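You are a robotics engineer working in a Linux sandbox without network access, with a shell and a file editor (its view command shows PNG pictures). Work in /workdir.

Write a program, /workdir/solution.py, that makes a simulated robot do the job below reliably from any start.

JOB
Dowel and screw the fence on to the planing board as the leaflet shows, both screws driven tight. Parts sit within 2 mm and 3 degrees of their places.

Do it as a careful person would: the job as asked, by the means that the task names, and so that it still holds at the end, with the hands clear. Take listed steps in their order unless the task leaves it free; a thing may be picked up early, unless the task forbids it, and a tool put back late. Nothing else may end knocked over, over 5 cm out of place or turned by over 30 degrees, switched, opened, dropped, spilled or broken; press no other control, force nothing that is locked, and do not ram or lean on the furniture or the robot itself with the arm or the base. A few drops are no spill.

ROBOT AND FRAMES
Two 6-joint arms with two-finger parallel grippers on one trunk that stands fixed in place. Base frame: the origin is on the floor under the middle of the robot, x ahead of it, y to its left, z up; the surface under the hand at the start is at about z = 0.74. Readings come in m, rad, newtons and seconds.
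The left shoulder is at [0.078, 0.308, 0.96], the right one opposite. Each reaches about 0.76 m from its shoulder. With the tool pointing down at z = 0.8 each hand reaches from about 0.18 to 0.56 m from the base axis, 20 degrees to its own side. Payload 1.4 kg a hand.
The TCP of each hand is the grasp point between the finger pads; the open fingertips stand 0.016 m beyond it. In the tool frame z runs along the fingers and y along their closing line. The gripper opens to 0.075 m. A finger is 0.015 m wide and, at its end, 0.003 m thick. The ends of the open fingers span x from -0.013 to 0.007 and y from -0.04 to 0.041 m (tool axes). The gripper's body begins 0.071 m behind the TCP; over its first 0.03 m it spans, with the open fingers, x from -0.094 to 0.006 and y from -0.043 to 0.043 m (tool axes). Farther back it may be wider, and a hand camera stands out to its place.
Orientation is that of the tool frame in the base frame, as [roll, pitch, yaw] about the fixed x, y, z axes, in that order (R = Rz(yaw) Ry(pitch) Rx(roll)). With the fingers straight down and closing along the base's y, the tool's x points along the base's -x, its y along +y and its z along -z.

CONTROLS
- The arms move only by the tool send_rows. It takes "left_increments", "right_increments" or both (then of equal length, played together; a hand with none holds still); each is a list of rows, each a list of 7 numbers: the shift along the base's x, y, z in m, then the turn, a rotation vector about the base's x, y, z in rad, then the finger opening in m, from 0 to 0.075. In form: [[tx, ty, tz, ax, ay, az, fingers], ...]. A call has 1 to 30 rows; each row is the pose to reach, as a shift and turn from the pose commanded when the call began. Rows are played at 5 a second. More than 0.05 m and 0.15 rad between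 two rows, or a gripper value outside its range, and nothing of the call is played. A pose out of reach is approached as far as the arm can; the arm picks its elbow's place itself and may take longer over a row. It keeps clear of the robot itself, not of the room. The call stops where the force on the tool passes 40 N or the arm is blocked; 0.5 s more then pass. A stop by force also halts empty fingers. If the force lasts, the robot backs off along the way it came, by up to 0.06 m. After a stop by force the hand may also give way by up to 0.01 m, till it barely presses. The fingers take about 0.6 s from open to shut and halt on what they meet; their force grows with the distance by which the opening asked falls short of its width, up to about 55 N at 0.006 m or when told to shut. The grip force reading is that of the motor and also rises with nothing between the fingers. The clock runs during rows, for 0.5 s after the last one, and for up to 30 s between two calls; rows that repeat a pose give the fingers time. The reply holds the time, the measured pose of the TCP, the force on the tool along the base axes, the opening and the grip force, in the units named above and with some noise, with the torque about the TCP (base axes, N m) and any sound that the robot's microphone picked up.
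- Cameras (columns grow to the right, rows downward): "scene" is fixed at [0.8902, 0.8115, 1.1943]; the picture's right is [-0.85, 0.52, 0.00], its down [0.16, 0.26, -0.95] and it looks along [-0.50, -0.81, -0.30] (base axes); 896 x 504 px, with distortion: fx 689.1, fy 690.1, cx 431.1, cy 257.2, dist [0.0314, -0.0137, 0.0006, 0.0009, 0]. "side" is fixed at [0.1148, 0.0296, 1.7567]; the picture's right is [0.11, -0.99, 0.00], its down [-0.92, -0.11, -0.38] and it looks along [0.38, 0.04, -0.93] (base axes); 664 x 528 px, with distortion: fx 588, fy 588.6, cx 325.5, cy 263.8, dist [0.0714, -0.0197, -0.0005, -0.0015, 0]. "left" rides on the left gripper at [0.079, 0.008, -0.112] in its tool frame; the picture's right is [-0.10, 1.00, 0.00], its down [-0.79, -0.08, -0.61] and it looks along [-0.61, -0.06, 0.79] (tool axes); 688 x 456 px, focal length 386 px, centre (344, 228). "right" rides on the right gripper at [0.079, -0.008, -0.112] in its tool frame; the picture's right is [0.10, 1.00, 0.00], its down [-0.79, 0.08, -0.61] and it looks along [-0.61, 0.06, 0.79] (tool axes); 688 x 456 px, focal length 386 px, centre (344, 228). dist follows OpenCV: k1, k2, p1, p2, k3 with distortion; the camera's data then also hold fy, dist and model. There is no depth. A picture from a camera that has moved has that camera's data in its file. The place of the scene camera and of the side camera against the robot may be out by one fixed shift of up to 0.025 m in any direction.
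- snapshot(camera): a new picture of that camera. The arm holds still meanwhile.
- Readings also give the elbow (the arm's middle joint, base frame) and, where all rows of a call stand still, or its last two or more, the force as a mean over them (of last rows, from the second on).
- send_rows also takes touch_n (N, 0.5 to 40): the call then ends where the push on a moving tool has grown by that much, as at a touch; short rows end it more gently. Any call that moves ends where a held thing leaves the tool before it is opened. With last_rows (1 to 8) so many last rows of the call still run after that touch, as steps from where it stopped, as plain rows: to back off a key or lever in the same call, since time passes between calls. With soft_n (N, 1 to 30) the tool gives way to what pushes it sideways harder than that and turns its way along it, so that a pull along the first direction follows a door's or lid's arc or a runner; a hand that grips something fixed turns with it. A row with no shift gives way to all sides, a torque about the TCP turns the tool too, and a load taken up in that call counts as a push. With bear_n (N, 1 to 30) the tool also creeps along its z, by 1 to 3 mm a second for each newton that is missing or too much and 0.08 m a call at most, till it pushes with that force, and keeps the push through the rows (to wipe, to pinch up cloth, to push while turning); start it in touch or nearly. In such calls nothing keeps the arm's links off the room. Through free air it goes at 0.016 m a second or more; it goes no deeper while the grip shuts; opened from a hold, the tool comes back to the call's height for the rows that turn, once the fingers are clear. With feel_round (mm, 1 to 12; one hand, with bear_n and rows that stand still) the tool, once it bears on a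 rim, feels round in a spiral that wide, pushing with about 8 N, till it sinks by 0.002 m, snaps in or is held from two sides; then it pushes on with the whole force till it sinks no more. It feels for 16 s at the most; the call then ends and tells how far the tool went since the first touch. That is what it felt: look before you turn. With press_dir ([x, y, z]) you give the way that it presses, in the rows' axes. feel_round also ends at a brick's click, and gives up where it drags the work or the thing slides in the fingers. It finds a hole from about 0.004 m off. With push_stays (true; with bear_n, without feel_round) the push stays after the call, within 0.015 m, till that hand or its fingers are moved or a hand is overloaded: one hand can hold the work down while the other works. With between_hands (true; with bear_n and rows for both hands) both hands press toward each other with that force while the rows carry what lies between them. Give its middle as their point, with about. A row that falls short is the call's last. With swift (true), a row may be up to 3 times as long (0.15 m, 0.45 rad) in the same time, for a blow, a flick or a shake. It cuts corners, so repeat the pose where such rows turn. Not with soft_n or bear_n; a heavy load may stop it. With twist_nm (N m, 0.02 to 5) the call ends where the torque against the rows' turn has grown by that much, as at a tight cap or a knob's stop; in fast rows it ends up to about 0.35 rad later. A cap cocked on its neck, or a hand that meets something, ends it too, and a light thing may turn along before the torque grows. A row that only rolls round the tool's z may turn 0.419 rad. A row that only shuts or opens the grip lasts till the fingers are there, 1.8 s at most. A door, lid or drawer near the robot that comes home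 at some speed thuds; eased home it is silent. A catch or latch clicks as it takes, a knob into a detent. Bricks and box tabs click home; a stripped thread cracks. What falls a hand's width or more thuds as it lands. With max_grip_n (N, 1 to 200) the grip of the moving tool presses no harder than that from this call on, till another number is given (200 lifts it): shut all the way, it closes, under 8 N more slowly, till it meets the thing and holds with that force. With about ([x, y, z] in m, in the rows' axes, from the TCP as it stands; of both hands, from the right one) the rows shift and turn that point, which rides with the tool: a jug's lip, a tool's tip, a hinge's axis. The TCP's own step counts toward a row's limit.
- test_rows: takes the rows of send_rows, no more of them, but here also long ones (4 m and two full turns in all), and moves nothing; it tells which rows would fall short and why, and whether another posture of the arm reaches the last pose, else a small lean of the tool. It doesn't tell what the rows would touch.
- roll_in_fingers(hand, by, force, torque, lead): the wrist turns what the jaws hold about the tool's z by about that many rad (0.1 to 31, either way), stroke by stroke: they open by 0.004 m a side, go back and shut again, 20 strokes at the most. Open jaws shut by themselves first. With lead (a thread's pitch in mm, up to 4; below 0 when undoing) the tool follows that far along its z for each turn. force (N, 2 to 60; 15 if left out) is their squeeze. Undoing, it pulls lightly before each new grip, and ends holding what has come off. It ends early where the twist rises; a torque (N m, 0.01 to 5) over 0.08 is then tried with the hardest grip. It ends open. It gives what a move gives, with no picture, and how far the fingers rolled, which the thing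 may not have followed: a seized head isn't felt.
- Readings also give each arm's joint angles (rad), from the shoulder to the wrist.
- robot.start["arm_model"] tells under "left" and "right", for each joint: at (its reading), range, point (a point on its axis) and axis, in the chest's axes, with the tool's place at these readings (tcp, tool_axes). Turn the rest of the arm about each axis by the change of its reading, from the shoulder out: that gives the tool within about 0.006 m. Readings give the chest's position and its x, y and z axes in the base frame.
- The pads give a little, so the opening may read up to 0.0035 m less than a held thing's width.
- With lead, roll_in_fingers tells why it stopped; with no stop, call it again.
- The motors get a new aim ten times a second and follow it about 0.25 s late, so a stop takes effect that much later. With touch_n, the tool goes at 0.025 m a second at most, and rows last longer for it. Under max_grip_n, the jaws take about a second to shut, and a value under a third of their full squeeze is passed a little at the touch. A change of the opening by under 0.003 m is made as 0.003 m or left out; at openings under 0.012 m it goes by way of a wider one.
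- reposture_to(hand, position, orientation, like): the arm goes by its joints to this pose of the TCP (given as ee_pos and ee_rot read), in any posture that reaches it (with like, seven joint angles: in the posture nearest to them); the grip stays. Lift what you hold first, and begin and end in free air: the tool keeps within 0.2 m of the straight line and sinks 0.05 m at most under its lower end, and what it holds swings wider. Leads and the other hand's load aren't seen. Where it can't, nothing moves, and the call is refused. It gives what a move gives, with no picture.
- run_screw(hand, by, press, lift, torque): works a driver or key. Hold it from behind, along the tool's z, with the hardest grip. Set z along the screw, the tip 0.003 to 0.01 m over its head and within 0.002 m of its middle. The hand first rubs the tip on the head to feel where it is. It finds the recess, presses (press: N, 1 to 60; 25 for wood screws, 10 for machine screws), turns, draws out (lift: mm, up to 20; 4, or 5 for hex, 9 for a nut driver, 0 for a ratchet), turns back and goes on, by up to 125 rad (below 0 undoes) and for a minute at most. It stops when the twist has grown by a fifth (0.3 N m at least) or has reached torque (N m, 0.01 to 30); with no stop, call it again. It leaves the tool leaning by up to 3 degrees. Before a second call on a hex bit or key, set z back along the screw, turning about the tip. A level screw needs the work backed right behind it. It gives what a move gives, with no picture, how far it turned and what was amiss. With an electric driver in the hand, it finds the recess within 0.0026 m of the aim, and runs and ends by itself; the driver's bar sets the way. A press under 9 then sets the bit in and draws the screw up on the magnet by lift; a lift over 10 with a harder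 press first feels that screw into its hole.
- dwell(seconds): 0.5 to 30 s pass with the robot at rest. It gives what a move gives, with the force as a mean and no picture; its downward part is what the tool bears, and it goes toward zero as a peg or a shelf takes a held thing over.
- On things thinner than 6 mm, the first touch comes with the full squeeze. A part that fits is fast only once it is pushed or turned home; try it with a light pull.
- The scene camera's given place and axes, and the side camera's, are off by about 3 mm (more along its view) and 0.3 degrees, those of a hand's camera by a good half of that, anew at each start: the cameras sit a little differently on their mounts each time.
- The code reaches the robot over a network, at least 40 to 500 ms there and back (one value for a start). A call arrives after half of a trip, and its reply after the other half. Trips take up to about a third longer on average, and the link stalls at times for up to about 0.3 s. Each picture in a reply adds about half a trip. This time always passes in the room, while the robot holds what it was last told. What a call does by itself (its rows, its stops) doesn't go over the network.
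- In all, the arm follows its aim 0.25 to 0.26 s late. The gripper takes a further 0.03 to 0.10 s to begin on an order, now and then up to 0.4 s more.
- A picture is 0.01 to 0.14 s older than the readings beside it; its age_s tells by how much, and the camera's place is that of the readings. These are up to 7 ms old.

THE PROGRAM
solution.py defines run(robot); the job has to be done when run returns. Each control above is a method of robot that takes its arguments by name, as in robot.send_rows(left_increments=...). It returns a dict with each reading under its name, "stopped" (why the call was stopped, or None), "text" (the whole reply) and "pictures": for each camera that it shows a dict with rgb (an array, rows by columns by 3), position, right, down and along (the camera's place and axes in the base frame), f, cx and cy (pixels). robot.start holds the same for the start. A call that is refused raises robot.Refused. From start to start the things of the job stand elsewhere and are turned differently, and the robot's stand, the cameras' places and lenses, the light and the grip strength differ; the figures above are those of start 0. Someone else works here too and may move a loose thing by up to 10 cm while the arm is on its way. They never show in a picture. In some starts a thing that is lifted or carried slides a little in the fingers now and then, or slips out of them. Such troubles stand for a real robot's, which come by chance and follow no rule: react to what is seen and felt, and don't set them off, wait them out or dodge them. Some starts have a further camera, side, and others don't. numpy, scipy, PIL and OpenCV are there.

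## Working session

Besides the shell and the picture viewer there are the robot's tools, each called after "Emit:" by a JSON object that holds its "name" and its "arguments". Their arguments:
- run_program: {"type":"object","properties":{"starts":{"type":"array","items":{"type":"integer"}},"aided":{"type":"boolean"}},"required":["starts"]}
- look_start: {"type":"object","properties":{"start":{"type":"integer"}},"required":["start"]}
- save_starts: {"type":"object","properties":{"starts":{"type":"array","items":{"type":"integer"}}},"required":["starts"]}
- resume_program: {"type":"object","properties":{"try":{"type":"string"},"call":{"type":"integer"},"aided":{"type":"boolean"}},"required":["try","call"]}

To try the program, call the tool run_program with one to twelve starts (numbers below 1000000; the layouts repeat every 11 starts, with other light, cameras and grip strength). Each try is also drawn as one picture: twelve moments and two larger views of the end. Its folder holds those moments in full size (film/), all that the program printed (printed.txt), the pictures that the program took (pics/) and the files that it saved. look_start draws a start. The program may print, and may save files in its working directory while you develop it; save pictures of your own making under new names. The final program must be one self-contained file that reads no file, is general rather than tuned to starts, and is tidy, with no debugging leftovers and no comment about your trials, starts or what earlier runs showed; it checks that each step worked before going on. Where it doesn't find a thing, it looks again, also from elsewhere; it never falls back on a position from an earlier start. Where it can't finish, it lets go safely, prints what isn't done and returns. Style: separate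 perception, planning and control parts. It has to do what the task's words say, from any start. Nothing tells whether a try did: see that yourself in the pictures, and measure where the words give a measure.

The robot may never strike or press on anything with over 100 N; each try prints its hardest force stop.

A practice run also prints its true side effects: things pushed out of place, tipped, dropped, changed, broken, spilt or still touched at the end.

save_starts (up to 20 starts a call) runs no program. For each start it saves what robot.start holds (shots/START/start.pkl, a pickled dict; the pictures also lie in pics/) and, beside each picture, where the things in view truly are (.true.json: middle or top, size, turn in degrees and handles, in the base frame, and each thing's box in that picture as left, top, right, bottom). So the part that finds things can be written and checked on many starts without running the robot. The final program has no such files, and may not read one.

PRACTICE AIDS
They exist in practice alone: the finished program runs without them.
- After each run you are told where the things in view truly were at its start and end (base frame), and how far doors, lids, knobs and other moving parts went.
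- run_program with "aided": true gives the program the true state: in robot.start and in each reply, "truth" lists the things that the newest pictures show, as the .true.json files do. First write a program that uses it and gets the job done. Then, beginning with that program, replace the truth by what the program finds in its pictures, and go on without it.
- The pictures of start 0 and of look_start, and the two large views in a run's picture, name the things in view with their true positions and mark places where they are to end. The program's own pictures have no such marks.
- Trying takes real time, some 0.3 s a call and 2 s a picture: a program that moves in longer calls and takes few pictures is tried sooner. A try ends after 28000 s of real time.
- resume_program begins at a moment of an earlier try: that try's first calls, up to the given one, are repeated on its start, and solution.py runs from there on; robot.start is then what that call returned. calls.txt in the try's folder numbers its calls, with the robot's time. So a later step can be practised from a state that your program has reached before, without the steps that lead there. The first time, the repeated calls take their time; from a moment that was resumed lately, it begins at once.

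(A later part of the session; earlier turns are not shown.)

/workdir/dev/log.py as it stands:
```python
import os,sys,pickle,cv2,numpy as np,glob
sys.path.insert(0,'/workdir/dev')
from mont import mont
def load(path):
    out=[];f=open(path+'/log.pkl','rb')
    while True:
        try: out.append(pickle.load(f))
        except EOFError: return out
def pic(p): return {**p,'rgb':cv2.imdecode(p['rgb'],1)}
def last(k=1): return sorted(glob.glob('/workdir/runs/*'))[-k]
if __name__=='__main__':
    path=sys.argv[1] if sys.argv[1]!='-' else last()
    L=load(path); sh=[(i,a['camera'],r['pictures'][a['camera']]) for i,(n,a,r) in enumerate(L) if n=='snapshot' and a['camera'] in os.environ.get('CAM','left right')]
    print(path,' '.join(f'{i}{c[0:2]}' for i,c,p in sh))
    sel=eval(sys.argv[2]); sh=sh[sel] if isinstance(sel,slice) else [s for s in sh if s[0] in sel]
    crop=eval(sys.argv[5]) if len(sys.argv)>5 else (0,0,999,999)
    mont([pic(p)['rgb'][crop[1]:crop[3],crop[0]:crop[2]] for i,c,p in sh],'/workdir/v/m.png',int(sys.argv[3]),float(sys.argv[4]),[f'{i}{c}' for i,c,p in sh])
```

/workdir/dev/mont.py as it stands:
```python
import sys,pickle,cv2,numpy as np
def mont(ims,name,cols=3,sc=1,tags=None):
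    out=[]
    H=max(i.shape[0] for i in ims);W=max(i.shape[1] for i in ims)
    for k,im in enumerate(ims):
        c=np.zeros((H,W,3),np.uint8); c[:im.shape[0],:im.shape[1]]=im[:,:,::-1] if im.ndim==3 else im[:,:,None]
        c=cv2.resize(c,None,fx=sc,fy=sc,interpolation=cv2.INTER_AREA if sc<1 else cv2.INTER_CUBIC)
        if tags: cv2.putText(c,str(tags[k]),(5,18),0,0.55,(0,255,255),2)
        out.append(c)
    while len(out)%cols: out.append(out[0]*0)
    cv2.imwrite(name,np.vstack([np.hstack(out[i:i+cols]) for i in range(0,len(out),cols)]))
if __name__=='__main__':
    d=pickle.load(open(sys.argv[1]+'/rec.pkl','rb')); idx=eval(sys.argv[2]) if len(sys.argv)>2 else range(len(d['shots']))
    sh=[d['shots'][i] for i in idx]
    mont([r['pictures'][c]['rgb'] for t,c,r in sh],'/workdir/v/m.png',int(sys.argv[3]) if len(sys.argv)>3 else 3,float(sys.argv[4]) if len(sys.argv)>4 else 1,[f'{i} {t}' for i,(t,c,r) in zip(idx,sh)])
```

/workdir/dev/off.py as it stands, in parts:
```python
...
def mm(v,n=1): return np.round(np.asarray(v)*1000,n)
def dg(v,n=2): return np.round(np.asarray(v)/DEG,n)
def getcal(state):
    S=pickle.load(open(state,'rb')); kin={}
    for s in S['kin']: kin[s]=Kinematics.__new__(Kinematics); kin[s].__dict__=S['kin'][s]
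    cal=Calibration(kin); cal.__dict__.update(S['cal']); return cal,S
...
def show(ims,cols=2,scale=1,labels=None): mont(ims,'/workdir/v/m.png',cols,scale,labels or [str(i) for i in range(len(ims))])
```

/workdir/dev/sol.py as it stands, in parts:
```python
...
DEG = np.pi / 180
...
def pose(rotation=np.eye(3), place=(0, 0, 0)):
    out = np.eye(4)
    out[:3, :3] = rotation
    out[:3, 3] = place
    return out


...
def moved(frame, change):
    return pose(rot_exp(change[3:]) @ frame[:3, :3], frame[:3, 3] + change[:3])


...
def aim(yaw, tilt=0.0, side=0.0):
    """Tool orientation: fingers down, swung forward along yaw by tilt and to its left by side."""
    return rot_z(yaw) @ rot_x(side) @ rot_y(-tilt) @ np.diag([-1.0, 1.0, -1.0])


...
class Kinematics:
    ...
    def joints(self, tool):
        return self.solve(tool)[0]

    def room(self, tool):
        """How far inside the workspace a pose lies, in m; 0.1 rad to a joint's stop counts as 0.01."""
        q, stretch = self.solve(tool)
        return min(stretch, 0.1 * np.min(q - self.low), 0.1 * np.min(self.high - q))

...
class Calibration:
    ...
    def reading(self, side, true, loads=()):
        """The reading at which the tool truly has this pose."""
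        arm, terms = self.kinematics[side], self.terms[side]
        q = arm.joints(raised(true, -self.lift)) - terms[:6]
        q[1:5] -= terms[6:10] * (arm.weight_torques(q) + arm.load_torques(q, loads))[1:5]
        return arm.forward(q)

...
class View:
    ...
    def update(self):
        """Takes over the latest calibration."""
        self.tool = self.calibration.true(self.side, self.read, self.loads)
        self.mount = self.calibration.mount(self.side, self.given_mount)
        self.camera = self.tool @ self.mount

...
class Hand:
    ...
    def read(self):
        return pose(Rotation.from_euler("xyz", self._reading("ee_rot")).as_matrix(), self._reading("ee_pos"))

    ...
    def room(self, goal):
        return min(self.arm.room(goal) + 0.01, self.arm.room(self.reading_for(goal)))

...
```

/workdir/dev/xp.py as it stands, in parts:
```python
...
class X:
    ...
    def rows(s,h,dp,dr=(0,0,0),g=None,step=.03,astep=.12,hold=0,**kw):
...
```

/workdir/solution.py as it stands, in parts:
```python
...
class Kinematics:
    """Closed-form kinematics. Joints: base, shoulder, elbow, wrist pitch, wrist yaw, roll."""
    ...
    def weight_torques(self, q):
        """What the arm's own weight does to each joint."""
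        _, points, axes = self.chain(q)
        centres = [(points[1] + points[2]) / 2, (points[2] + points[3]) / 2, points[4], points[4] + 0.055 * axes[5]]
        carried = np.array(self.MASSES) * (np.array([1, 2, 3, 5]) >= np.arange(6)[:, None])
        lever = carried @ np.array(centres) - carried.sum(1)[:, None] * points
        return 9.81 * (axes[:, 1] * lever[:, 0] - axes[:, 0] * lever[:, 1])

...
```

Emit:
{"name": "resume_program", "arguments": {"try": "019_start0", "call": 145, "aided": true}}

```text
start 0: the program ran to its end; ended at 238 s after 33 calls; force stops 0; side effects: none; picture: runs/020_start0/film.png
truly, at the start (base frame, m): rebated birch bed middle [0.449, -0.182, 0.752], turned 95.0 degrees; walnut fence middle [0.638, 0.02, 0.751], turned -179.0 degrees; wooden dowel middle [0.609, -0.084, 0.744], turned 139.0 degrees; wooden dowel middle [0.605, 0.083, 0.744], turned 42.0 degrees; wood screw middle [0.443, 0.083, 0.763], turned 11.0 degrees; wood screw middle [0.473, 0.088, 0.763], turned 11.0 degrees; walnut peg middle [0.405, 0.321, 0.765], turned 90.0 degrees; walnut peg middle [0.405, 0.289, 0.765], turned 90.0 degrees; walnut peg middle [0.405, 0.257, 0.765], turned 90.0 degrees; peg block middle [0.405, 0.273, 0.751], turned -90.0 degrees; electric cross screwdriver middle [0.567, -0.371, 0.899], turned 0.0 degrees; walnut peg middle [0.405, 0.225, 0.765], turned 90.0 degrees; way bar (green end pushed in: it drives in; red: o middle [0.567, -0.376, 0.848], slid to 0.005 (shut -0.005, open 0.005); electric cross screwdriver shaft middle [0.567, -0.37, 0.795], turned to 0.0 degrees (shut 0.0, open 360.0); cross screwdriver middle [0.651, -0.37, 0.841], turned 0.0 degrees; tool block middle [0.61, -0.37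, 0.775], turned 0.0 degrees
truly, at the end (base frame, m): rebated birch bed middle [0.447, -0.178, 0.752], turned 95.0 degrees; walnut fence middle [0.638, 0.02, 0.751], turned -179.0 degrees; wooden dowel middle [0.533, -0.255, 0.765], turned 81.0 degrees; wooden dowel middle [0.605, 0.083, 0.744], turned 42.0 degrees; wood screw middle [0.443, 0.083, 0.763], turned 11.0 degrees; wood screw middle [0.473, 0.088, 0.763], turned 11.0 degrees; electric cross screwdriver shaft middle [0.567, -0.37, 0.795], turned to 0.0 degrees (shut 0.0, open 360.0); way bar (green end pushed in: it drives in; red: o middle [0.567, -0.376, 0.848], slid to 0.005 (shut -0.005, open 0.005); tool block middle [0.61, -0.37, 0.775], turned 0.0 degrees; electric cross screwdriver middle [0.567, -0.371, 0.899], turned 0.0 degrees; cross screwdriver middle [0.651, -0.37, 0.841], turned 0.0 degrees; walnut peg middle [0.405, 0.321, 0.765], turned 90.0 degrees; walnut peg middle [0.405, 0.289, 0.765], turned 90.0 degrees; walnut peg middle [0.405, 0.257, 0.765], turned 90.0 degrees; peg block middle [0.405, 0.273, 0.751], turned -90.0 degrees; walnut peg middle [0.405, 0.225, 0.765], turned 90.0 degrees
truly, parts that move: way bar (green end pushed in: it drives in; red: o slides from -5 (shut) to 5 (open) mm: 5 at the start, 5 to 5 on the way, 5 at the end; electric cross screwdriver shaft turns from 0 (shut) to 360 (open) degrees: 0 at the start, 0 to 0 on the way, 0 at the end
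0.0065
0 [ 0.2  1.4 -0.8] [-0.8 -1.9 -0.2] 6.5 []
  T  dowel [0.533, -0.255, 0.769] y80.0 t0 |  dowel [0.605, 0.083, 0.744] y42.0 t90
5 [ 0.3  2.  -2.6] [-3.2 -1.8  5.7] 6.5 []
  T  dowel [0.533, -0.255, 0.769] y80.0 t0 |  dowel [0.605, 0.083, 0.744] y42.0 t90
10 [ 0.6  2.4 -2.5] [ 0.9  0.  10. ] 6.5 []
  T  dowel [0.533, -0.255, 0.769] y80.0 t0 |  dowel [0.605, 0.083, 0.744] y42.0 t90
14 [ 0.7  2.1 -2.4] [ 1.6  0.4 14.7] 6.5 []
  T  dowel [0.533, -0.255, 0.769] y80.0 t0 |  dowel [0.605, 0.083, 0.744] y42.0 t90
18 [ 0.9  1.1 -3. ] [ 0.3  0.2 18.1] 6.5 []
  T  dowel [0.533, -0.255, 0.769] y80.0 t0 |  dowel [0.605, 0.083, 0.744] y42.0 t90
22 [ 0.6  0.9 -4.2] [-2.4 -1.3 20.6] 6.5 []
  T  dowel [0.533, -0.255, 0.768] y80.0 t0 |  dowel [0.605, 0.083, 0.744] y42.0 t90
26 [-0.9  1.5 -7.2] [ 2.7  2.5 24.5] 6.5 []
  T  dowel [0.533, -0.255, 0.766] y80.0 t0 |  dowel [0.605, 0.083, 0.744] y42.0 t90
30 [-0.9  1.1 -9.5] [-1.4 -1.  28.2] 6.5 []
  T  dowel [0.533, -0.255, 0.765] y80.0 t0 |  dowel [0.605, 0.083, 0.744] y42.0 t90
  T  dowel [0.533, -0.255, 0.765] y81.0 t0 |  dowel [0.605, 0.083, 0.744] y42.0 t90
CHECKPOINT 178
```

```bash
cd /workdir; python3 dev/log.py runs/020_start0 "slice(0,None)" 3 1.5 "(200,80,500,300)"; cp v/m.png v/m1.png; CAM=scene python3 dev/log.py runs/020_start0 "slice(0,None,4)" 3 2.5 "(230,220,430,360)"; python3 -c "
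import cv2,numpy as np
a=cv2.imread('v/m1.png');b=cv2.imread('v/m.png');w=max(a.shape[1],b.shape[1])
cv2.imwrite('v/m.png',np.vstack([np.pad(x,((0,0),(0,w-x.shape[1]),(0,0))) for x in (a,b)]))"
```

```text
runs/020_start0 10ri 28ri 32ri
runs/020_start0 13sc 15sc 17sc 19sc 21sc 23sc 25sc 27sc 33sc
```

View /workdir/v/m.png

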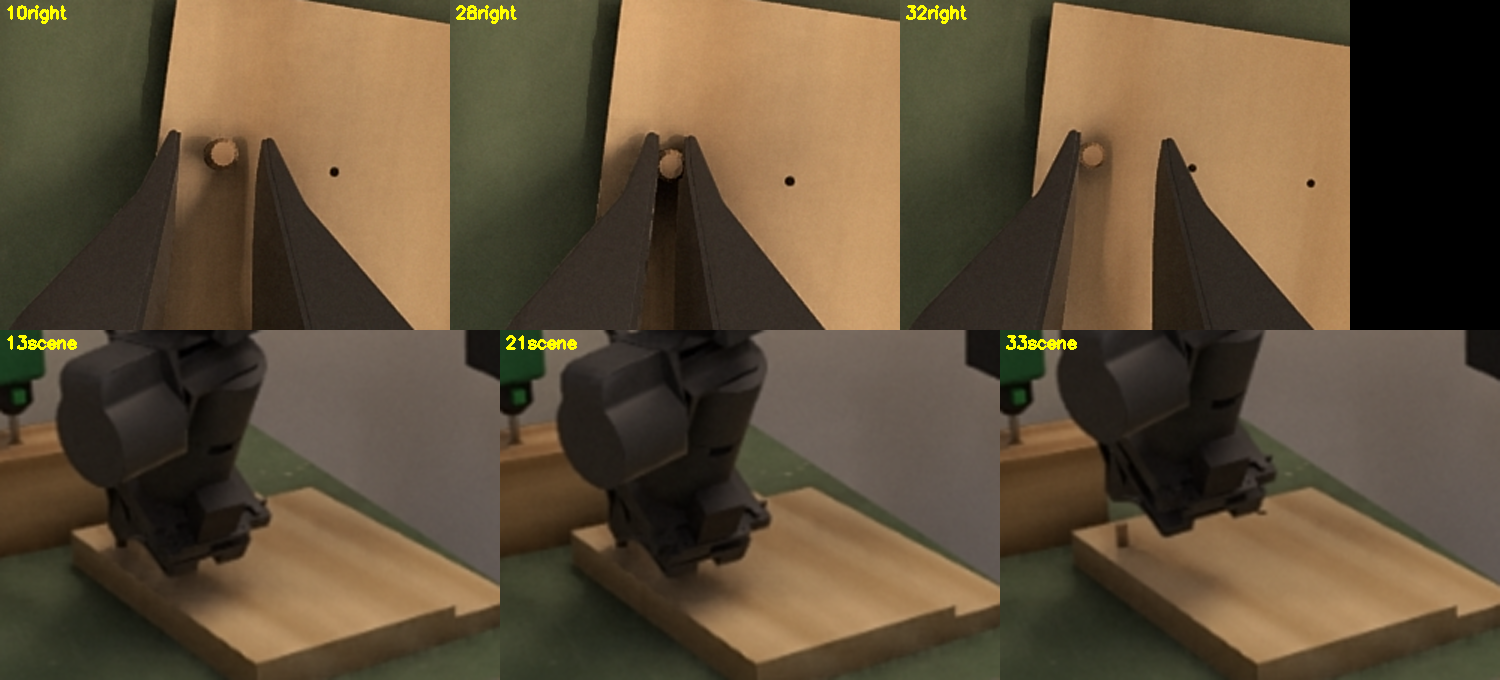

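```bash
cd /workdir; cat > /tmp/a.py <<'EOF'
exec(open('/workdir/dev/off.py').read())
cal,S=getcal('runs/020_start0/state178.pkl')
R={}
for i,(n,a,r) in enumerate(load('runs/020_start0')):
    R.update(r)
    if n=='send_rows':
        rd=pose(Rotation.from_euler('xyz',R['right_ee_rot']).as_matrix(),R['right_ee_pos']); rows=np.array(a['right_increments'])
        print(i,len(rows),mm(rows[-1,:3]),dg(rows[-1,3:6]),mm(rd[:3,3]),dg(R['right_ee_rot']),R['right_ft_force'],R['right_grip_width'])
EOF
python3 /tmp/a.py
```

```text
1 4 [  1.3  -3.3 -26.2] [-1.47 -0.26  0.67] [ 530.3 -251.6  806.9] [-178.59  -32.2   -84.8 ] [1.8, 2.2, -0.8] 0.0202
2 3 [ -0.5   0.3 -22. ] [-0.25  0.05  0.7 ] [ 530.6 -249.8  785.8] [-178.48  -32.43  -84.11] [-0.4, -0.6, -0.1] 0.0202
3 1 [-0.6 -1.1  5.9] [-0.06  0.15  0.07] [ 529.2 -250.7  785.7] [-178.99  -32.49  -83.77] [1.2, 1.6, -1.4] 0.0202
4 1 [ 0.5 -0.4  6. ] [ 0.03 -0.21  0.01] [ 528.3 -251.2  789.2] [-179.22  -32.49  -83.71] [3.8, 3.1, -0.8] 0.0202
5 1 [1.3 0.  3. ] [ 0.04 -0.37  0.07] [ 530.2 -251.6  793.6] [-178.53  -32.49  -83.82] [4.0, 1.9, -0.5] 0.0202
6 1 [-0.3  0.4 -0.7] [-0.01  0.12 -0.15] [ 529.8 -250.8  793.9] [-178.59  -32.6   -83.59] [5.4, 2.2, -1.1] 0.0202
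7 1 [ 0.1 -0.3 -1. ] [ 0.09  0.09 -0.32] [ 530.7 -252.4  795.6] [-178.71  -32.6   -83.77] [-6.1, -2.6, 0.9] 0.0202
8 1 [-0.7  1.1 -2.4] [ 0.1   0.01 -0.12] [ 531.3 -251.   795. ] [-178.3   -32.49  -84.11] [0.7, -1.0, 0.0] 0.0202
9 1 [-1.2 -0.1 -1.9] [-0.03  0.28 -0.01] [ 529.2 -251.5  791.9] [-178.93  -32.66  -83.82] [-4.3, -3.1, 0.5] 0.0202
11 4 [0. 0. 0.] [0. 0. 0.] [ 529.8 -250.   790.8] [-178.82  -32.2   -84.  ] [-0.2, -1.2, 0.3] 0.0065
12 1 [-0.1  1.1 -2. ] [ 0.27  0.15 -0.15] [ 530.  -248.6  790. ] [-178.71  -32.03  -84.11] [-0.8, -1.9, -0.2] 0.0065
14 4 [ -8.4   5.8 -23.6] [ 3.17  2.41 -0.59] [ 529.7 -247.6  786.9] [-178.76  -31.51  -84.17] [-3.2, -1.8, 5.7] 0.0065
16 4 [ -9.3   5.9 -24.1] [ 3.14  2.38 -0.66] [ 529.6 -246.9  785.8] [-178.65  -31.28  -84.28] [0.9, 0.0, 10.0] 0.0065
18 3 [ -8.    4.8 -17.6] [ 2.48  1.88 -0.57] [ 529.3 -246.9  784.9] [-178.82  -31.23  -84.28] [1.6, 0.4, 14.7] 0.0065
20 3 [ -8.4   4.9 -16.9] [ 2.46  1.87 -0.61] [ 529.2 -247.6  783.3] [-178.82  -31.    -84.4 ] [0.3, 0.2, 18.1] 0.0065
22 3 [ -8.9   4.9 -16.9] [ 2.43  1.85 -0.65] [ 528.6 -247.5  781.1] [-179.22  -30.94  -84.28] [-2.4, -1.3, 20.6] 0.0065
24 3 [ -9.4   4.9 -16.9] [ 2.41  1.83 -0.68] [ 526.7 -246.6  777.1] [-179.22  -30.83  -84.11] [2.7, 2.5, 24.5] 0.0065
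26 3 [-10.1   4.8 -18. ] [ 2.39  1.8  -0.72] [ 526.4 -246.7  773.9] [-179.68  -30.83  -83.88] [-1.4, -1.0, 28.2] 0.0065
29 12 [ 59.3 -32.7 117.2] [-17.26 -13.06   4.12] [ 529.2 -248.2  782.5] [-178.42  -32.03  -84.63] [-2.6, -1.5, 2.7] 0.0065
30 4 [0. 0. 0.] [0. 0. 0.] [ 529.4 -248.7  783.4] [-178.3   -32.09  -84.63] [1.1, 0.4, -0.2] 0.0202
31 6 [ 0.  0. 50.] [ 0.01 -0.01 -0.  ] [ 523.8 -248.5  816.7] [179.62 -31.4  -83.71] [0.1, 0.1, -0.7] 0.0202
```

```bash
cd /workdir; cat > /tmp/a.py <<'EOF'
exec(open('/workdir/dev/off.py').read())
def trace(run,prev,side='right'):
    cal,S=getcal(prev); arm=cal.kinematics[side]; cmd=S['hands'][side]['command']; R=dict(S['readings'])
    rd=lambda:pose(Rotation.from_euler('xyz',R[side+'_ee_rot']).as_matrix(),R[side+'_ee_pos'])
    q0=arm.joints(rd()); c0=arm.joints(cmd)
    for i,(n,a,r) in enumerate(load(run)):
        R.update(r)
        if n=='send_rows' and side+'_increments' in a:
            rows=np.array(a[side+'_increments']); cmd=moved(cmd,rows[-1,:6]); q=arm.joints(rd()); c=arm.joints(cmd)
            print('%3d %2d'%(i,len(rows)),'dcmd',np.round((c-c0)*1000).astype(int),'dq',np.round((q-q0)*1000).astype(int),'lead',np.round((c-q)*1000).astype(int),R[side+'_ft_force']); q0,c0=q,c
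np.set_printoptions(formatter={'int':lambda x:'%4d'%x})
trace('runs/020_start0','runs/019_start0/state145.pkl')
trace('runs/019_start0','runs/016_start0/state94.pkl')
EOF
python3 /tmp/a.py
```

```text
  1  4 dcmd [   0   40   42  -82  -27  -10] dq [   0   28   31  -67   -7   -4] lead [   3   -3    3   -4    0   -4] [1.8, 2.2, -0.8]
  2  3 dcmd [   3   32   31  -66   -5  -11] dq [   5   33   24  -62   -5   -9] lead [   1   -4   11   -8    0   -6] [-0.4, -0.6, -0.1]
  3  1 dcmd [  -2  -15    5   11    0   -3] dq [  -1   -2    4    3    1   -3] lead [   0  -17   11    0   -1   -7] [1.2, 1.6, -1.4]
  4  1 dcmd [  -1  -13    1    8   -1   -1] dq [  -1   -8    1   10    1    1] lead [   0  -23   11   -3   -3   -8] [3.8, 3.1, -0.8]
  5  1 dcmd [   0   -7    0   -1   -2   -2] dq [  -1  -13    8   -8   -3   -6] lead [   1  -16    3    4   -1   -4] [4.0, 1.9, -0.5]
  6  1 dcmd [   1    5   -7    6    1    4] dq [   2   -2    3   -1   -2   -1] lead [  -1   -9   -7   10    1    1] [5.4, 2.2, -1.1]
  7  1 dcmd [  -1    6   -9    6    3    4] dq [  -4    2  -12   11    0    0] lead [   1   -5   -4    6    4    5] [-6.1, -2.6, 0.9]
  8  1 dcmd [   2    4    1   -3    2    5] dq [   2    2   -3   -3    1    5] lead [   2   -3   -1    5    5    5] [0.7, -1.0, 0.0]
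  9  1 dcmd [   0    2    3   -1    1    0] dq [   1    6    3    2    0    2] lead [   1   -7    0    3    6    3] [-4.3, -3.1, 0.5]
 11  4 dcmd [   0    0    0    0    0    0] dq [   1    4   -7    1    8    2] lead [   1  -10    7    2   -1    2] [-0.2, -1.2, 0.3]
 12  1 dcmd [   1    7   -8    4    6    3] dq [   2    3   -4    0    3    3] lead [   0   -7    3    5    2    2] [-0.8, -1.9, -0.2]
 14  4 dcmd [   0   28   14  -23   68    0] dq [   0    4    1   -6    9    0] lead [   0   18   16  -11   60    2] [-3.2, -1.8, 5.7]
 16  4 dcmd [   0   31   14  -26   67    0] dq [   1    0    2   -4    4    1] lead [  -1   48   28  -33  124    1] [0.9, 0.0, 10.0]
 18  3 dcmd [   0   23   11  -18   53    0] dq [   0    3   -4    3    2    1] lead [  -1   68   42  -54  175    0] [1.6, 0.4, 14.7]
 20  3 dcmd [   0   22   11  -18   53    0] dq [  -2    0    4   -6    4   -1] lead [   2   89   49  -66  224    1] [0.3, 0.2, 18.1]
 22  3 dcmd [   0   24   11  -20   53    0] dq [   0    8   -7    5    3    1] lead [   2  105   67  -91  274    0] [-2.4, -1.3, 20.6]
 24  3 dcmd [   0   25   11  -21   52    0] dq [   3   -2   20  -19    2    0] lead [  -1  132   58  -94  324    0] [2.7, 2.5, 24.5]
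 26  3 dcmd [   0   28   12  -26   52    0] dq [   0   11   -9    4    2   -1] lead [  -1  149   79 -123  374    1] [-1.4, -1.0, 28.2]
 29 12 dcmd [   2 -152  -80  129 -370    4] dq [   1  -11   -3    5  -25    7] lead [   0    8    2    0   29   -2] [-2.6, -1.5, 2.7]
 30  4 dcmd [   0    0    0    0    0    0] dq [  -1   -4    4   -3   -2   -2] lead [   1   12   -3    3   31   -1] [1.1, 0.4, -0.2]
 31  6 dcmd [   0  -86  -37  123    0    0] dq [   0  -60  -26  112   20    0] lead [   1  -15  -14   14   11    0] [0.1, 0.1, -0.7]
  2  1 dcmd [   4   -8   -2   12    1    5] dq [   4   -1    0   10   -2    5] lead [  -1  -13   -6    9    9    0] [-0.5, -0.7, -0.4]
  3  1 dcmd [   0   -8    2   -1    3   -4] dq [  -2   -2   -3    3    4   -3] lead [   1  -19   -2    4    9   -1] [-1.2, -1.1, -1.0]
  4  1 dcmd [   2   -6    4   -4    0   -1] dq [   1   -5   -3   -1    2    2] lead [   2  -20    6    0    7   -4] [3.0, 0.7, 0.1]
  5  1 dcmd [   1   -2    7   -4   -1   -3] dq [   1  -12   23  -14   -2   -8] lead [   2  -10  -11   11    8    1] [2.0, 0.3, -0.9]
  6  1 dcmd [   0    8  -13    8    0    4] dq [   1    2   -9    8    2    2] lead [   2   -4  -14   11    6    3] [-0.6, -0.7, -0.9]
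  7  1 dcmd [   0    6   -5    2   -2    3] dq [   0    4  -18   10   -1    1] lead [   1   -2   -1    3    5    5] [-0.3, -0.3, 0.9]
  8  1 dcmd [  -1    3   10   -7   -1    2] dq [   1    2   13   -6    1    6] lead [  -1    0   -4    2    3    1] [2.6, 1.1, -0.3]
  9  1 dcmd [  -2    1   -1   -2   -2   -3] dq [  -1    3   -4    4   -1    1] lead [  -2   -2   -2   -3    2   -4] [-4.7, -1.9, 1.0]
 10  1 dcmd [  -1   -1    2   -5   -1   -4] dq [  -4    5  -11   -1    0   -4] lead [   2   -9   11   -8    0   -4] [-2.0, -0.9, 0.9]
 12  1 dcmd [  -1   -1    2   -2    0   -1] dq [   1    0   -1    2    0    1] lead [   0  -10   14  -11    0   -6] [-2.6, -0.4, 0.5]
 13  1 dcmd [   1   -6   14   -7   -2   -3] dq [   1   -1   13  -10   -3   -4] lead [   0  -14   15   -9    2   -5] [2.1, 0.9, 0.3]
 14  1 dcmd [   0   -5    3    1    1    0] dq [   3   -2    8    1    0    0] lead [  -3  -18   10   -9    4   -5] [5.5, 1.8, -1.2]
 15  1 dcmd [  -2   -4   -4    0    2    0] dq [  -4   -5   10  -13    0   -3] lead [  -1  -17   -5    4    5   -1] [3.1, 1.5, -1.2]
 16  1 dcmd [   1    0  -13   11    2    3] dq [   1   -1   -8    8    0    0] lead [   0  -16  -10    8    7    1] [-3.8, -1.9, -0.2]
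 17  1 dcmd [   1    1   -6    5    2    3] dq [   1    1   -8    5    0    1] lead [   0  -16   -8    7    9    3] [-0.6, 0.2, -0.4]
 18  1 dcmd [   0    0    0    0    2    2] dq [  -2    2  -17   14    5    5] lead [   1  -18    9   -7    6    1] [-0.1, 0.2, -0.1]
 19  1 dcmd [   1   -2   15  -12   -2   -2] dq [   1   -5   19  -15   -1   -2] lead [   1  -15    5   -3    5    1] [2.3, 0.6, 0.2]
 20  1 dcmd [   0    2   -1    1   -1    0] dq [   0    1    3    0    1    0] lead [   1  -13    1   -2    3    1] [-2.7, -0.9, -0.2]
 22  1 dcmd [   1   11   -3   -7    0    1] dq [   2    1    1   -7    0    1] lead [   1   -3   -4   -3    3    2] [0.5, -0.7, -0.1]
 23  1 dcmd [  -1   11   -8    1   -2    0] dq [  -1    4    1   -7   -1   -1] lead [   1    4  -13    5    2    3] [-1.4, -0.3, 0.3]
 24  1 dcmd [   0    7   -8    7   -1    1] dq [   2   12  -10    6   -3    1] lead [   0    0  -11    6    4    3] [-1.2, -0.2, 1.1]
 25  1 dcmd [  -1   -2    0    1    2    0] dq [  -1   -2    1   -1    2    0] lead [   1   -1  -11    8    5    3] [0.1, -0.2, -0.7]
 26  1 dcmd [   0   -1    0    2    0    0] dq [   0    1    0    1    0   -1] lead [   1   -3  -11   10    5    4] [0.2, -0.5, 0.3]
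 27  1 dcmd [   0   -2    0    2    0    1] dq [   1   -2    4   -4   -1   -1] lead [   1   -2  -14   15    5    5] [0.5, -0.3, 1.6]
 28  1 dcmd [   0    0   -3    5    1    1] dq [   0    0    0    2    0   -1] lead [   1   -1  -17   18    5    7] [0.7, -0.5, -0.4]
 29  1 dcmd [   0    1   -3    3    0    2] dq [   0    0    0    0    0    0] lead [   0   -1  -20   22    6    9] [0.2, 0.2, -0.3]
 30  1 dcmd [   0    0   -3    4    0    2] dq [   0    2   -8   11   -1    8] lead [   0   -3  -15   15    7    3] [-1.7, -0.2, -0.2]
 32  1 dcmd [   0    5    2   -7    0    0] dq [   0    5   -8    1    0    1] lead [   0   -2   -6    6    7    2] [-1.1, -1.1, -0.4]
 34  2 dcmd [   0   11    5   -9   28    0] dq [  -2    9   -4   -4    8    3] lead [   2    0    3    1   28   -1] [1.7, 0.6, 2.4]
 36  2 dcmd [   0   12    6   -9   28    0] dq [   1    5   -2    0   10   -1] lead [   1    7   10   -8   46    0] [1.7, 0.2, 1.7]
 38  3 dcmd [   0   21    9  -19   42    0] dq [  -1    1   12  -19    6   -3] lead [   3   27    8   -8   82    3] [-1.4, -0.4, 5.3]
 40  3 dcmd [   0   23   10  -21   42    0] dq [   1    1   -1   -1    2    2] lead [   2   49   18  -29  122    1] [0.2, 0.5, 8.2]
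 42  3 dcmd [   0   22   11  -17   55    0] dq [   2    8   -3   -4    1    2] lead [   0   62   32  -43  176   -1] [-1.4, -1.3, 12.0]
 44  3 dcmd [   0   27   12  -24   55    0] dq [   0    2    6   -9    2    0] lead [   0   87   38  -57  229   -1] [1.8, 1.1, 16.3]
 47  8 dcmd [   0  -88  -58   78 -223    9] dq [   0    5  -22   25  -15    8] lead [   0   -6    2   -4   20    0] [-1.2, -1.1, -0.2]
 48  4 dcmd [   0    0    0    0    0    0] dq [   0    0    0   -1    0    1] lead [   0   -7    2   -3   20   -1] [0.4, 0.1, 0.5]
 49  6 dcmd [   0  -84  -42  125    0    0] dq [  -4  -75  -32  111    1   -3] lead [   4  -15   -8   11   19    2] [5.9, 2.9, -1.9]
```

```bash
cd /workdir; cat dev/e2.py dev/e3.py | cut -c1-260; for r in 005 006 007 008; do echo == $r; grep -n "def run" -A14 runs/${r}_start0/solution.py | cut -c1-240 | tail -14; done
```

```text
def run(robot):
    rec,link,cal,H,_=setup(robot,'/workdir/runs/005_start0/state11.pkl'); h=H['right']
    B=cal.mark(0)
    g=pose(aim(100*DEG,-30*DEG),apply(B,DOWEL_HOLES[0]+[0,0,.09]))
    jmove(h,g,0.0)
    def send(R):
        link.call('send_rows',right_increments=[[*r,*[0]*(6-len(r)),0.0] for r in R]); r=np.r_[R[-1],[0]*6][:6]; h.command=pose(rot_exp(r[3:])@h.command[:3,:3],h.command[:3,3]+r[:3])
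    for s,n in ((2,1),(1,1),(.5,1),(.25,1),(2,8)):
        out=[]
        send([[0,0,.02]]);send([[0,0,-.006]])
        for k in range(10):
            send([[0,0,-s*.001*(i+1)/n] for i in range(n)]); out.append(1000*(h.read[:3,3]-h.command[:3,3]))
        out=np.array(out); print(s,n,'sd diff',np.diff(out,axis=0).std(0).round(2),'sd',out.std(0).round(2),out[:,2].round(1))
    rng=np.random.default_rng(0)
    for gain in (1,.7):
      for t in range(4):
        G=shifted(h.read,rng.normal(0,.004,3)); send([G[:3,3]-h.command[:3,3]]); out=[]
        for k in range(9):
            e=np.r_[G[:3,3]-h.read[:3,3],rot_log(G[:3,:3]@h.read[:3,:3].T)]; out.append(norm(e[:3])*1000); send([e*gain])
        print(gain,np.round(out,1),dg(norm(e[3:])))
def run(robot):
    rec,link,cal,H,_=setup(robot); h=H['right']
    calibrate(robot,link,cal,H,True)
    jmove(H['left'],pose(aim(0,10*DEG),[.32,.33,.98]))
    checkpoint(rec,link,cal,H)
    D=np.array([.567,-.3705,.905]); R=aim(0,62*DEG); g=pose(R,D)
    pre=g@pose(place=(0,0,-.09)); jmove(h,pre,.075)
    h.line(g); h.settle(g,.001); h.look(); st(h,'at')
    h.grip(0); st(h,'grip'); tr(link,['electric'],'scene'); g=h.tool
    h.loads=[(np.array([0,0,-3.7]),np.zeros(3))]
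    for z in (.005,.025,.045,.065,.085):
        h.line(raised(g,z)); print(z,mm(difference(h.tool,raised(g,z))),mm(lead(h)),h.force)
    h.settle(raised(g,.085),.001); print(mm(h.trim)); st(h,'lift'); h.look(); tr(link,['electric','block'],'scene')
    tip=apply(inverse(g),[.567,-.37,.746])
    checkpoint(rec,link,cal,H,dict(tip=tip))
== 005
752-    rec,link,cal,H,_=setup(robot); h=H['right']
753-    t0=time.process_time(); calibrate(robot,link,cal,H); print('cpu',time.process_time()-t0)
754-    B=cal.mark(0)
755-    checkpoint(rec,link,cal,H)
756-    g=pose(aim(100*DEG,-30*DEG),apply(B,DOWEL_HOLES[1]+[0,0,.05]))
757-    jmove(h,g,0.0); rng=np.random.default_rng(0)
758-    for k in range(8):
759-        out=[]
760-        for i in range(4):
761-            out.append(mm(h.tool[:3,3]-g[:3,3])); h.line(g)
762-        print(*out,dg(gap(h.tool,g)[1]),mm(h.bias,0))
763-        g=shifted(g,rng.normal(0,.002,3)); h.line(g)
764-    see_bed(h,cal)
765-    B=cal.mark(0)
== 006
752-    rec,link,cal,H,_=setup(robot,'/workdir/runs/005_start0/state11.pkl'); h=H['right']
753-    B=cal.mark(0)
754-    g=pose(aim(100*DEG,-30*DEG),apply(B,DOWEL_HOLES[0]+[0,0,.05]))
755-    jmove(h,g,0.0); c=h.command
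756-    def send(name,rows,n=8):
757-        out=[]
758-        for k in range(n):
759-            R=rows(k) if callable(rows) else rows
760-            link.call('send_rows',right_increments=[[*r,*[0]*(6-len(r)),0.0] for r in R]); out.append(np.r_[1000*(h.read[:3,3]-c[:3,3]),rot_log(h.read[:3,:3]@c[:3,:3].T)/DEG])
761-        out=np.array(out); print(name,'mean',out.mean(0).round(2),'sd',out.std(0).round(2),'z',out[:,2].round(1))
762-    z=[0,0,0]
763-    send('still',[z],4)
764-    send('tiny',lambda k:[[1e-5*(-1)**k,0,0]])
765-    send('0.1mm',lambda k:[[1e-4*(-1)**k,0,0]])
== 007
752-    rec,link,cal,H,_=setup(robot,'/workdir/runs/005_start0/state11.pkl'); h=H['right']
753-    B=cal.mark(0)
754-    g=pose(aim(100*DEG,-30*DEG),apply(B,DOWEL_HOLES[0]+[0,0,.09]))
755-    jmove(h,g,0.0)
756-    def send(R):
757-        link.call('send_rows',right_increments=[[*r,*[0]*(6-len(r)),0.0] for r in R]); r=np.r_[R[-1],[0]*6][:6]; h.command=pose(rot_exp(r[3:])@h.command[:3,:3],h.command[:3,3]+r[:3])
758-    for s,n in ((2,1),(1,1),(.5,1),(.25,1),(2,8)):
759-        out=[]
760-        send([[0,0,.02]]);send([[0,0,-.006]])
761-        for k in range(10):
762-            send([[0,0,-s*.001*(i+1)/n] for i in range(n)]); out.append(1000*(h.read[:3,3]-h.command[:3,3]))
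763-        out=np.array(out); print(s,n,'sd diff',np.diff(out,axis=0).std(0).round(2),'sd',out.std(0).round(2),out[:,2].round(1))
764-    rng=np.random.default_rng(0)
765-    for gain in (1,.7):
== 008
756:def run(robot):
757-    rec,link,cal,H,_=setup(robot); h=H['right']
758-    calibrate(robot,link,cal,H,True)
759-    jmove(H['left'],pose(aim(0,10*DEG),[.32,.33,.98]))
760-    checkpoint(rec,link,cal,H)
761-    D=np.array([.567,-.3705,.905]); R=aim(0,65*DEG); g=pose(R,D)
762-    pre=g@pose(place=(0,0,-.09)); jmove(h,pre,.075); h.look()
763-    h.line(g@pose(place=(0,0,-.04))); h.look(); h.line(g); h.settle(g,.001); h.look(); st(h,'at')
764-    h.grip(0); h.grip(0); st(h,'grip'); h.look(); tr(link,['electric'],'scene')
765-    h.line(raised(g,.10)); st(h,'lift'); h.look(); tr(link,['electric'],'scene'); print(mm(h.read[:3,3]-h.command[:3,3]))
766-    link.call('dwell',seconds=1); st(h,'dwell')
767-    checkpoint(rec,link,cal,H)
```

```bash
cd /workdir; cat runs/006_start0/printed.txt runs/007_start0/printed.txt | cut -c1-200; sed -n 765,775p runs/006_start0/solution.py | cut -c1-200; cat > /tmp/b.py <<'EOF'
exec(open('/workdir/dev/off.py').read())
np.set_printoptions(formatter={'int':lambda x:'%4d'%x})
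def trace(run,side='right'):
    L=load(run); R=dict(L[0][2]); arm=Kinematics(R['arm_model'][side],R['chest position'])
    rd=lambda:pose(Rotation.from_euler('xyz',R[side+'_ee_rot']).as_matrix(),R[side+'_ee_pos'])
    cmd=rd(); q0=arm.joints(rd()); c0=arm.joints(cmd); out=[]
    for i,(n,a,r) in enumerate(L):
        R.update(r)
        if n=='send_rows' and side+'_increments' in a:
            rows=np.array(a[side+'_increments']); prev=arm.joints(moved(cmd,rows[-3,:6])) if len(rows)>2 else c0; cmd=moved(cmd,rows[-1,:6]); q=arm.joints(rd()); c=arm.joints(cmd)
            if r['stopped'] or 'out of reach' in r['text']: break
            out.append((c-prev,c-q,arm.weight_torques(q))); q0,c0=q,c
    return out
for k in (0,2,3,5,7):
  for side in ('right','left'):
    o=np.array(trace(f'runs/018_start{k}',side))
    if len(o)<2: continue
    print(k,side)
    for d,l,w in o: print('   ',np.round(d*1000).astype(int),np.round(l*1000).astype(int))
EOF
python3 /tmp/b.py | head -45
```

```text
still mean [-1.02 -0.47  0.79  0.49 -0.06 -0.27] sd [0. 0. 0. 0. 0. 0.] z [0.8 0.8 0.8 0.8]
tiny mean [-1.12 -0.47  0.71  0.48 -0.   -0.31] sd [0.   0.   0.04 0.01 0.07 0.04] z [0.8 0.8 0.7 0.7 0.7 0.7 0.7 0.7]
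0.1mm mean [-1.15 -0.07  0.41  0.44  0.04 -0.22] sd [0.11 0.07 0.08 0.02 0.05 0.03] z [0.6 0.5 0.3 0.4 0.4 0.4 0.4 0.4]
0.1mm hold mean [-0.91 -0.07  0.37  0.48 -0.01 -0.19] sd [0.08 0.05 0.12 0.   0.   0.  ] z [0.4 0.4 0.4 0.5 0.5 0.5 0.2 0.2]
updown mean [ 0.1   0.45  1.61  0.29 -0.09 -0.19] sd [0.38 0.5  0.47 0.08 0.07 0.04] z [1.6 1.5 1.1 2.  2.5 2.  1.2 1.1]
updown hold mean [-0.01  0.7   2.02  0.25 -0.05 -0.18] sd [0.41 0.29 0.56 0.02 0.05 0.06] z [1.5 2.  2.9 2.7 2.5 1.8 1.3 1.6]
updown slow mean [-0.4   0.46  1.69  0.2  -0.   -0.16] sd [0.33 0.25 0.52 0.05 0.09 0.06] z [1.2 1.8 1.4 2.  2.5 1.1 1.2 2.4]
turn tiny mean [-0.45  0.41  1.85  0.17  0.08 -0.16] sd [0.24 0.14 0.3  0.01 0.05 0.02] z [2.1 2.1 2.  2.  2.  2.  1.4 1.3]
many tiny mean [-0.35  0.31  0.6   0.16 -0.   -0.17] sd [0.08 0.13 0.18 0.03 0.   0.07] z [0.9 0.7 0.7 0.7 0.6 0.6 0.4 0.3]
degauss mean [-0.75  0.07 -0.96  0.08  0.13 -0.13] sd [0.15 0.26 0.34 0.03 0.08 0.04] z [-0.5 -0.6 -0.6 -1.2 -1.5 -0.9 -1.  -1.3]
2 1 sd diff [0.54 0.26 0.55] sd [0.42 0.25 0.32] [2.  1.1 2.1 1.8 1.8 1.5 1.9 2.2 1.7 2.2]
1 1 sd diff [0.52 0.44 0.64] sd [0.46 0.28 0.42] [2.4 1.9 2.1 2.1 2.8 1.6 2.5 2.6 3.1 2.5]
0.5 1 sd diff [0.34 0.37 0.53] sd [0.22 0.25 0.45] [1.8 2.5 2.2 1.9 2.4 1.5 1.5 1.9 1.1 1.2]
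0.25 1 sd diff [0.16 0.06 0.33] sd [0.25 0.1  0.38] [0.5 0.7 1.  1.2 1.5 1.7 1.1 1.4 1.7 1.3]
2 8 sd diff [0.33 0.42 0.56] sd [0.22 0.24 0.36] [3.1 3.  3.  3.1 2.3 3.  3.2 2.4 2.5 3.5]
1 [1.9 1.2 0.6 1.2 1.1 0.6 0.5 0.7 2.5] 0.29
1 [1.5 0.6 0.6 0.3 1.6 1.1 0.6 0.4 0.6] 0.1
1 [1.5 0.5 0.3 0.4 0.4 0.4 0.3 2.2 1. ] 0.29
1 [2.1 2.  1.  1.  1.5 0.9 0.4 1.3 1.1] 0.18
0.7 [1.5 0.2 0.3 0.6 0.4 0.3 0.9 0.9 0.8] 0.31
0.7 [1.6 0.9 1.8 1.3 1.  1.1 0.9 1.1 0.9] 0.16
0.7 [2.3 1.6 0.9 1.  2.3 1.6 0.6 1.  1.1] 0.11
0.7 [2.7 1.3 0.6 0.8 1.6 0.5 1.1 0.7 0.6] 0.21
    send('0.1mm',lambda k:[[1e-4*(-1)**k,0,0]])
    send('0.1mm hold',lambda k:[[1e-4*(-1)**k,0,0]]*4)
    send('updown',[[0,0,.004],[0,0,.008],[0,0,.008],[0,0,.005],[0,0,.002],z])
    send('updown hold',[[0,0,.004],[0,0,.008],[0,0,.008],[0,0,.005],[0,0,.002],z,z,z])
    send('updown slow',[[0,0,t*.001] for t in (4,8,8,7,6,5,4,3,2,1,.5,0)])
    send('turn tiny',lambda k:[[0,0,0,0,0,1e-3*(-1)**k]])
    send('many tiny',[[1e-4*(-1)**k,0,0] for k in range(9)]+[z])
    send('degauss',[np.array([1,1,1])*t*.001 for t in (4,4,-3.2,-3.2,2.5,2.5,-1.9,-1.9,1.4,1.4,-1,-1,.5,0)])
0 right
    [  38   52  -94   75    3  -32] [   2    8  -12   12    4   -6]
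    [ -27  -48   54  -36  -12   54] [  -1   -5   -1    2   -6    7]
    [  14   35  -20   13    8  -81] [   5    7   -8    6    4   -3]
    [  30   13    5  -23  -45  -54] [   4    4    5   -7   -7   -5]
    [ -18   -6   -4  -19   26   71] [  -3   -7   -1   -4    6    3]
    [  17  -66  138 -100  -40   53] [   5   -2    5   -7   -5    3]
    [ -79   -9  -61   98   31  -61] [  -7   -3   -5    6    5  -11]
0 left
    [ -52  -37  -24   21  -19  -53] [  -2  -12   -1    5   -6   -3]
    [ -77   42  -51   24    2  -21] [  -2    8   -7   10    6   -1]
    [ -27   47  -43  -50  -16   31] [  -5   -3   23  -15   -7    5]
    [  30    3   -9   23   -9  -65] [   3    8  -13    9   -6   -5]
2 right
    [ -25   53  -48   28    3  -96] [  -1   12  -17   14    4   -7]
    [ -27  -48   54  -34  -10   53] [  -7   -9    8   -7   -2    3]
    [  19   30  -16   10    9  -73] [   2    2    3   -3    7   -5]
    [  28   39  -39   -2  -45  -56] [   2    6   -1   -2   -5   -4]
    [ -16    6  -24  -13   24   72] [  -4    3  -12    6    6    2]
    [  16  -68  154 -104  -36   47] [   4   -6    5   -7   -8    0]
    [ -82  -36  -21   80   33  -66] [  -4   -4  -10   10    4   -4]
2 left
    [ -77  -21   21  -26  -10  -77] [   0   -9   11   -8   -6    0]
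    [ -77   42  -50   23    2  -21] [  -1    9  -14   17    5   -1]
    [  -9   53  -35  -62  -26   50] [  -2   10  -11    4   -6    5]
    [  30    7  -25   33   -3  -63] [   4    2    0    0   -6   -1]
3 right
    [  16   20  -54   67    3  -55] [   3    8  -12   11    6   -6]
    [ -27  -48   55  -36   -9   53] [  -5   -4    2   -4   -2    2]
    [  18   35  -20   12    9  -79] [   5    7   -6    6    4    0]
    [  27   42  -45    0  -46  -57] [   0    9  -10    4   -3   -3]
    [ -16   -4   -7  -19   25   72] [  -7  -10    1   -1   12    3]
    [  16  -67  150 -105  -36   48] [   6   -7    7   -7   -8    7]
    [ -76  -30  -28   80   30  -60] [  -6   -2   -4    3    6   -6]
3 left
    [ -74  -37   75  -76  -16  -73] [   3  -11    7   -8   -5    2]
    [ -77   42  -50   23    2  -21] [  -6    8  -10   14    3   -6]
    [ -17   55  -50  -52  -22   40] [  -3    9   -5    0   -3    3]
    [  31    5  -13   23   -6  -60] [   1    8  -11    8   -3    0]
5 right
    [ -17   68  -61   28    2  -87] [  -3   11  -14   16    4   -6]
    [ -27  -48   53  -39  -12   54] [  -4  -10    8  -11   -4    5]
    [  16   40  -28   15    9  -80] [   2    6   -8    7    5   -5]
    [  32    0   25  -28  -43  -56] [   3    2   -3   -4   -6   -8]
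    [ -19   -9   -2  -21   25   68] [  -5   -4   -4   -1   10    1]
```

```bash
cd /workdir; cat > /tmp/c.py <<'EOF'
exec(open('/workdir/dev/off.py').read())
import json
ims=[]
for k in range(11):
    im=cv2.imread(f'shots/{k}/pics/000_side.png')[:,:,::-1]; ims.append(np.ascontiguousarray(im[20:400]))
show(ims,3,.78)
for k in (0,2,3,10):
    cal,S=getcal(f'runs/018_start{k}/state24.pkl'); arm=cal.kinematics['right']
    out=[]
    for tilt in (0,10,20,30,40,45,50,53,56):
        R=aim(0,tilt*DEG); r=.4
        while arm.room(cal.reading('right',pose(R,np.array([.06+r,-.3,.7405])-R@[.0065,0,.017])))>0: r+=.001
        out.append(round(r,3))
    print(k,out,dg(cal.terms['right'][:10]))
print(dg(arm.low,0),dg(arm.high,0),arm.upper,arm.fore,arm.wrist,arm.hand,arm.base,arm.shoulder)
EOF
python3 /tmp/c.py
```

```text
Still running in the background as job /tmp/bash_jobs.1000/33ff11d9c305 (pid 2993).
```

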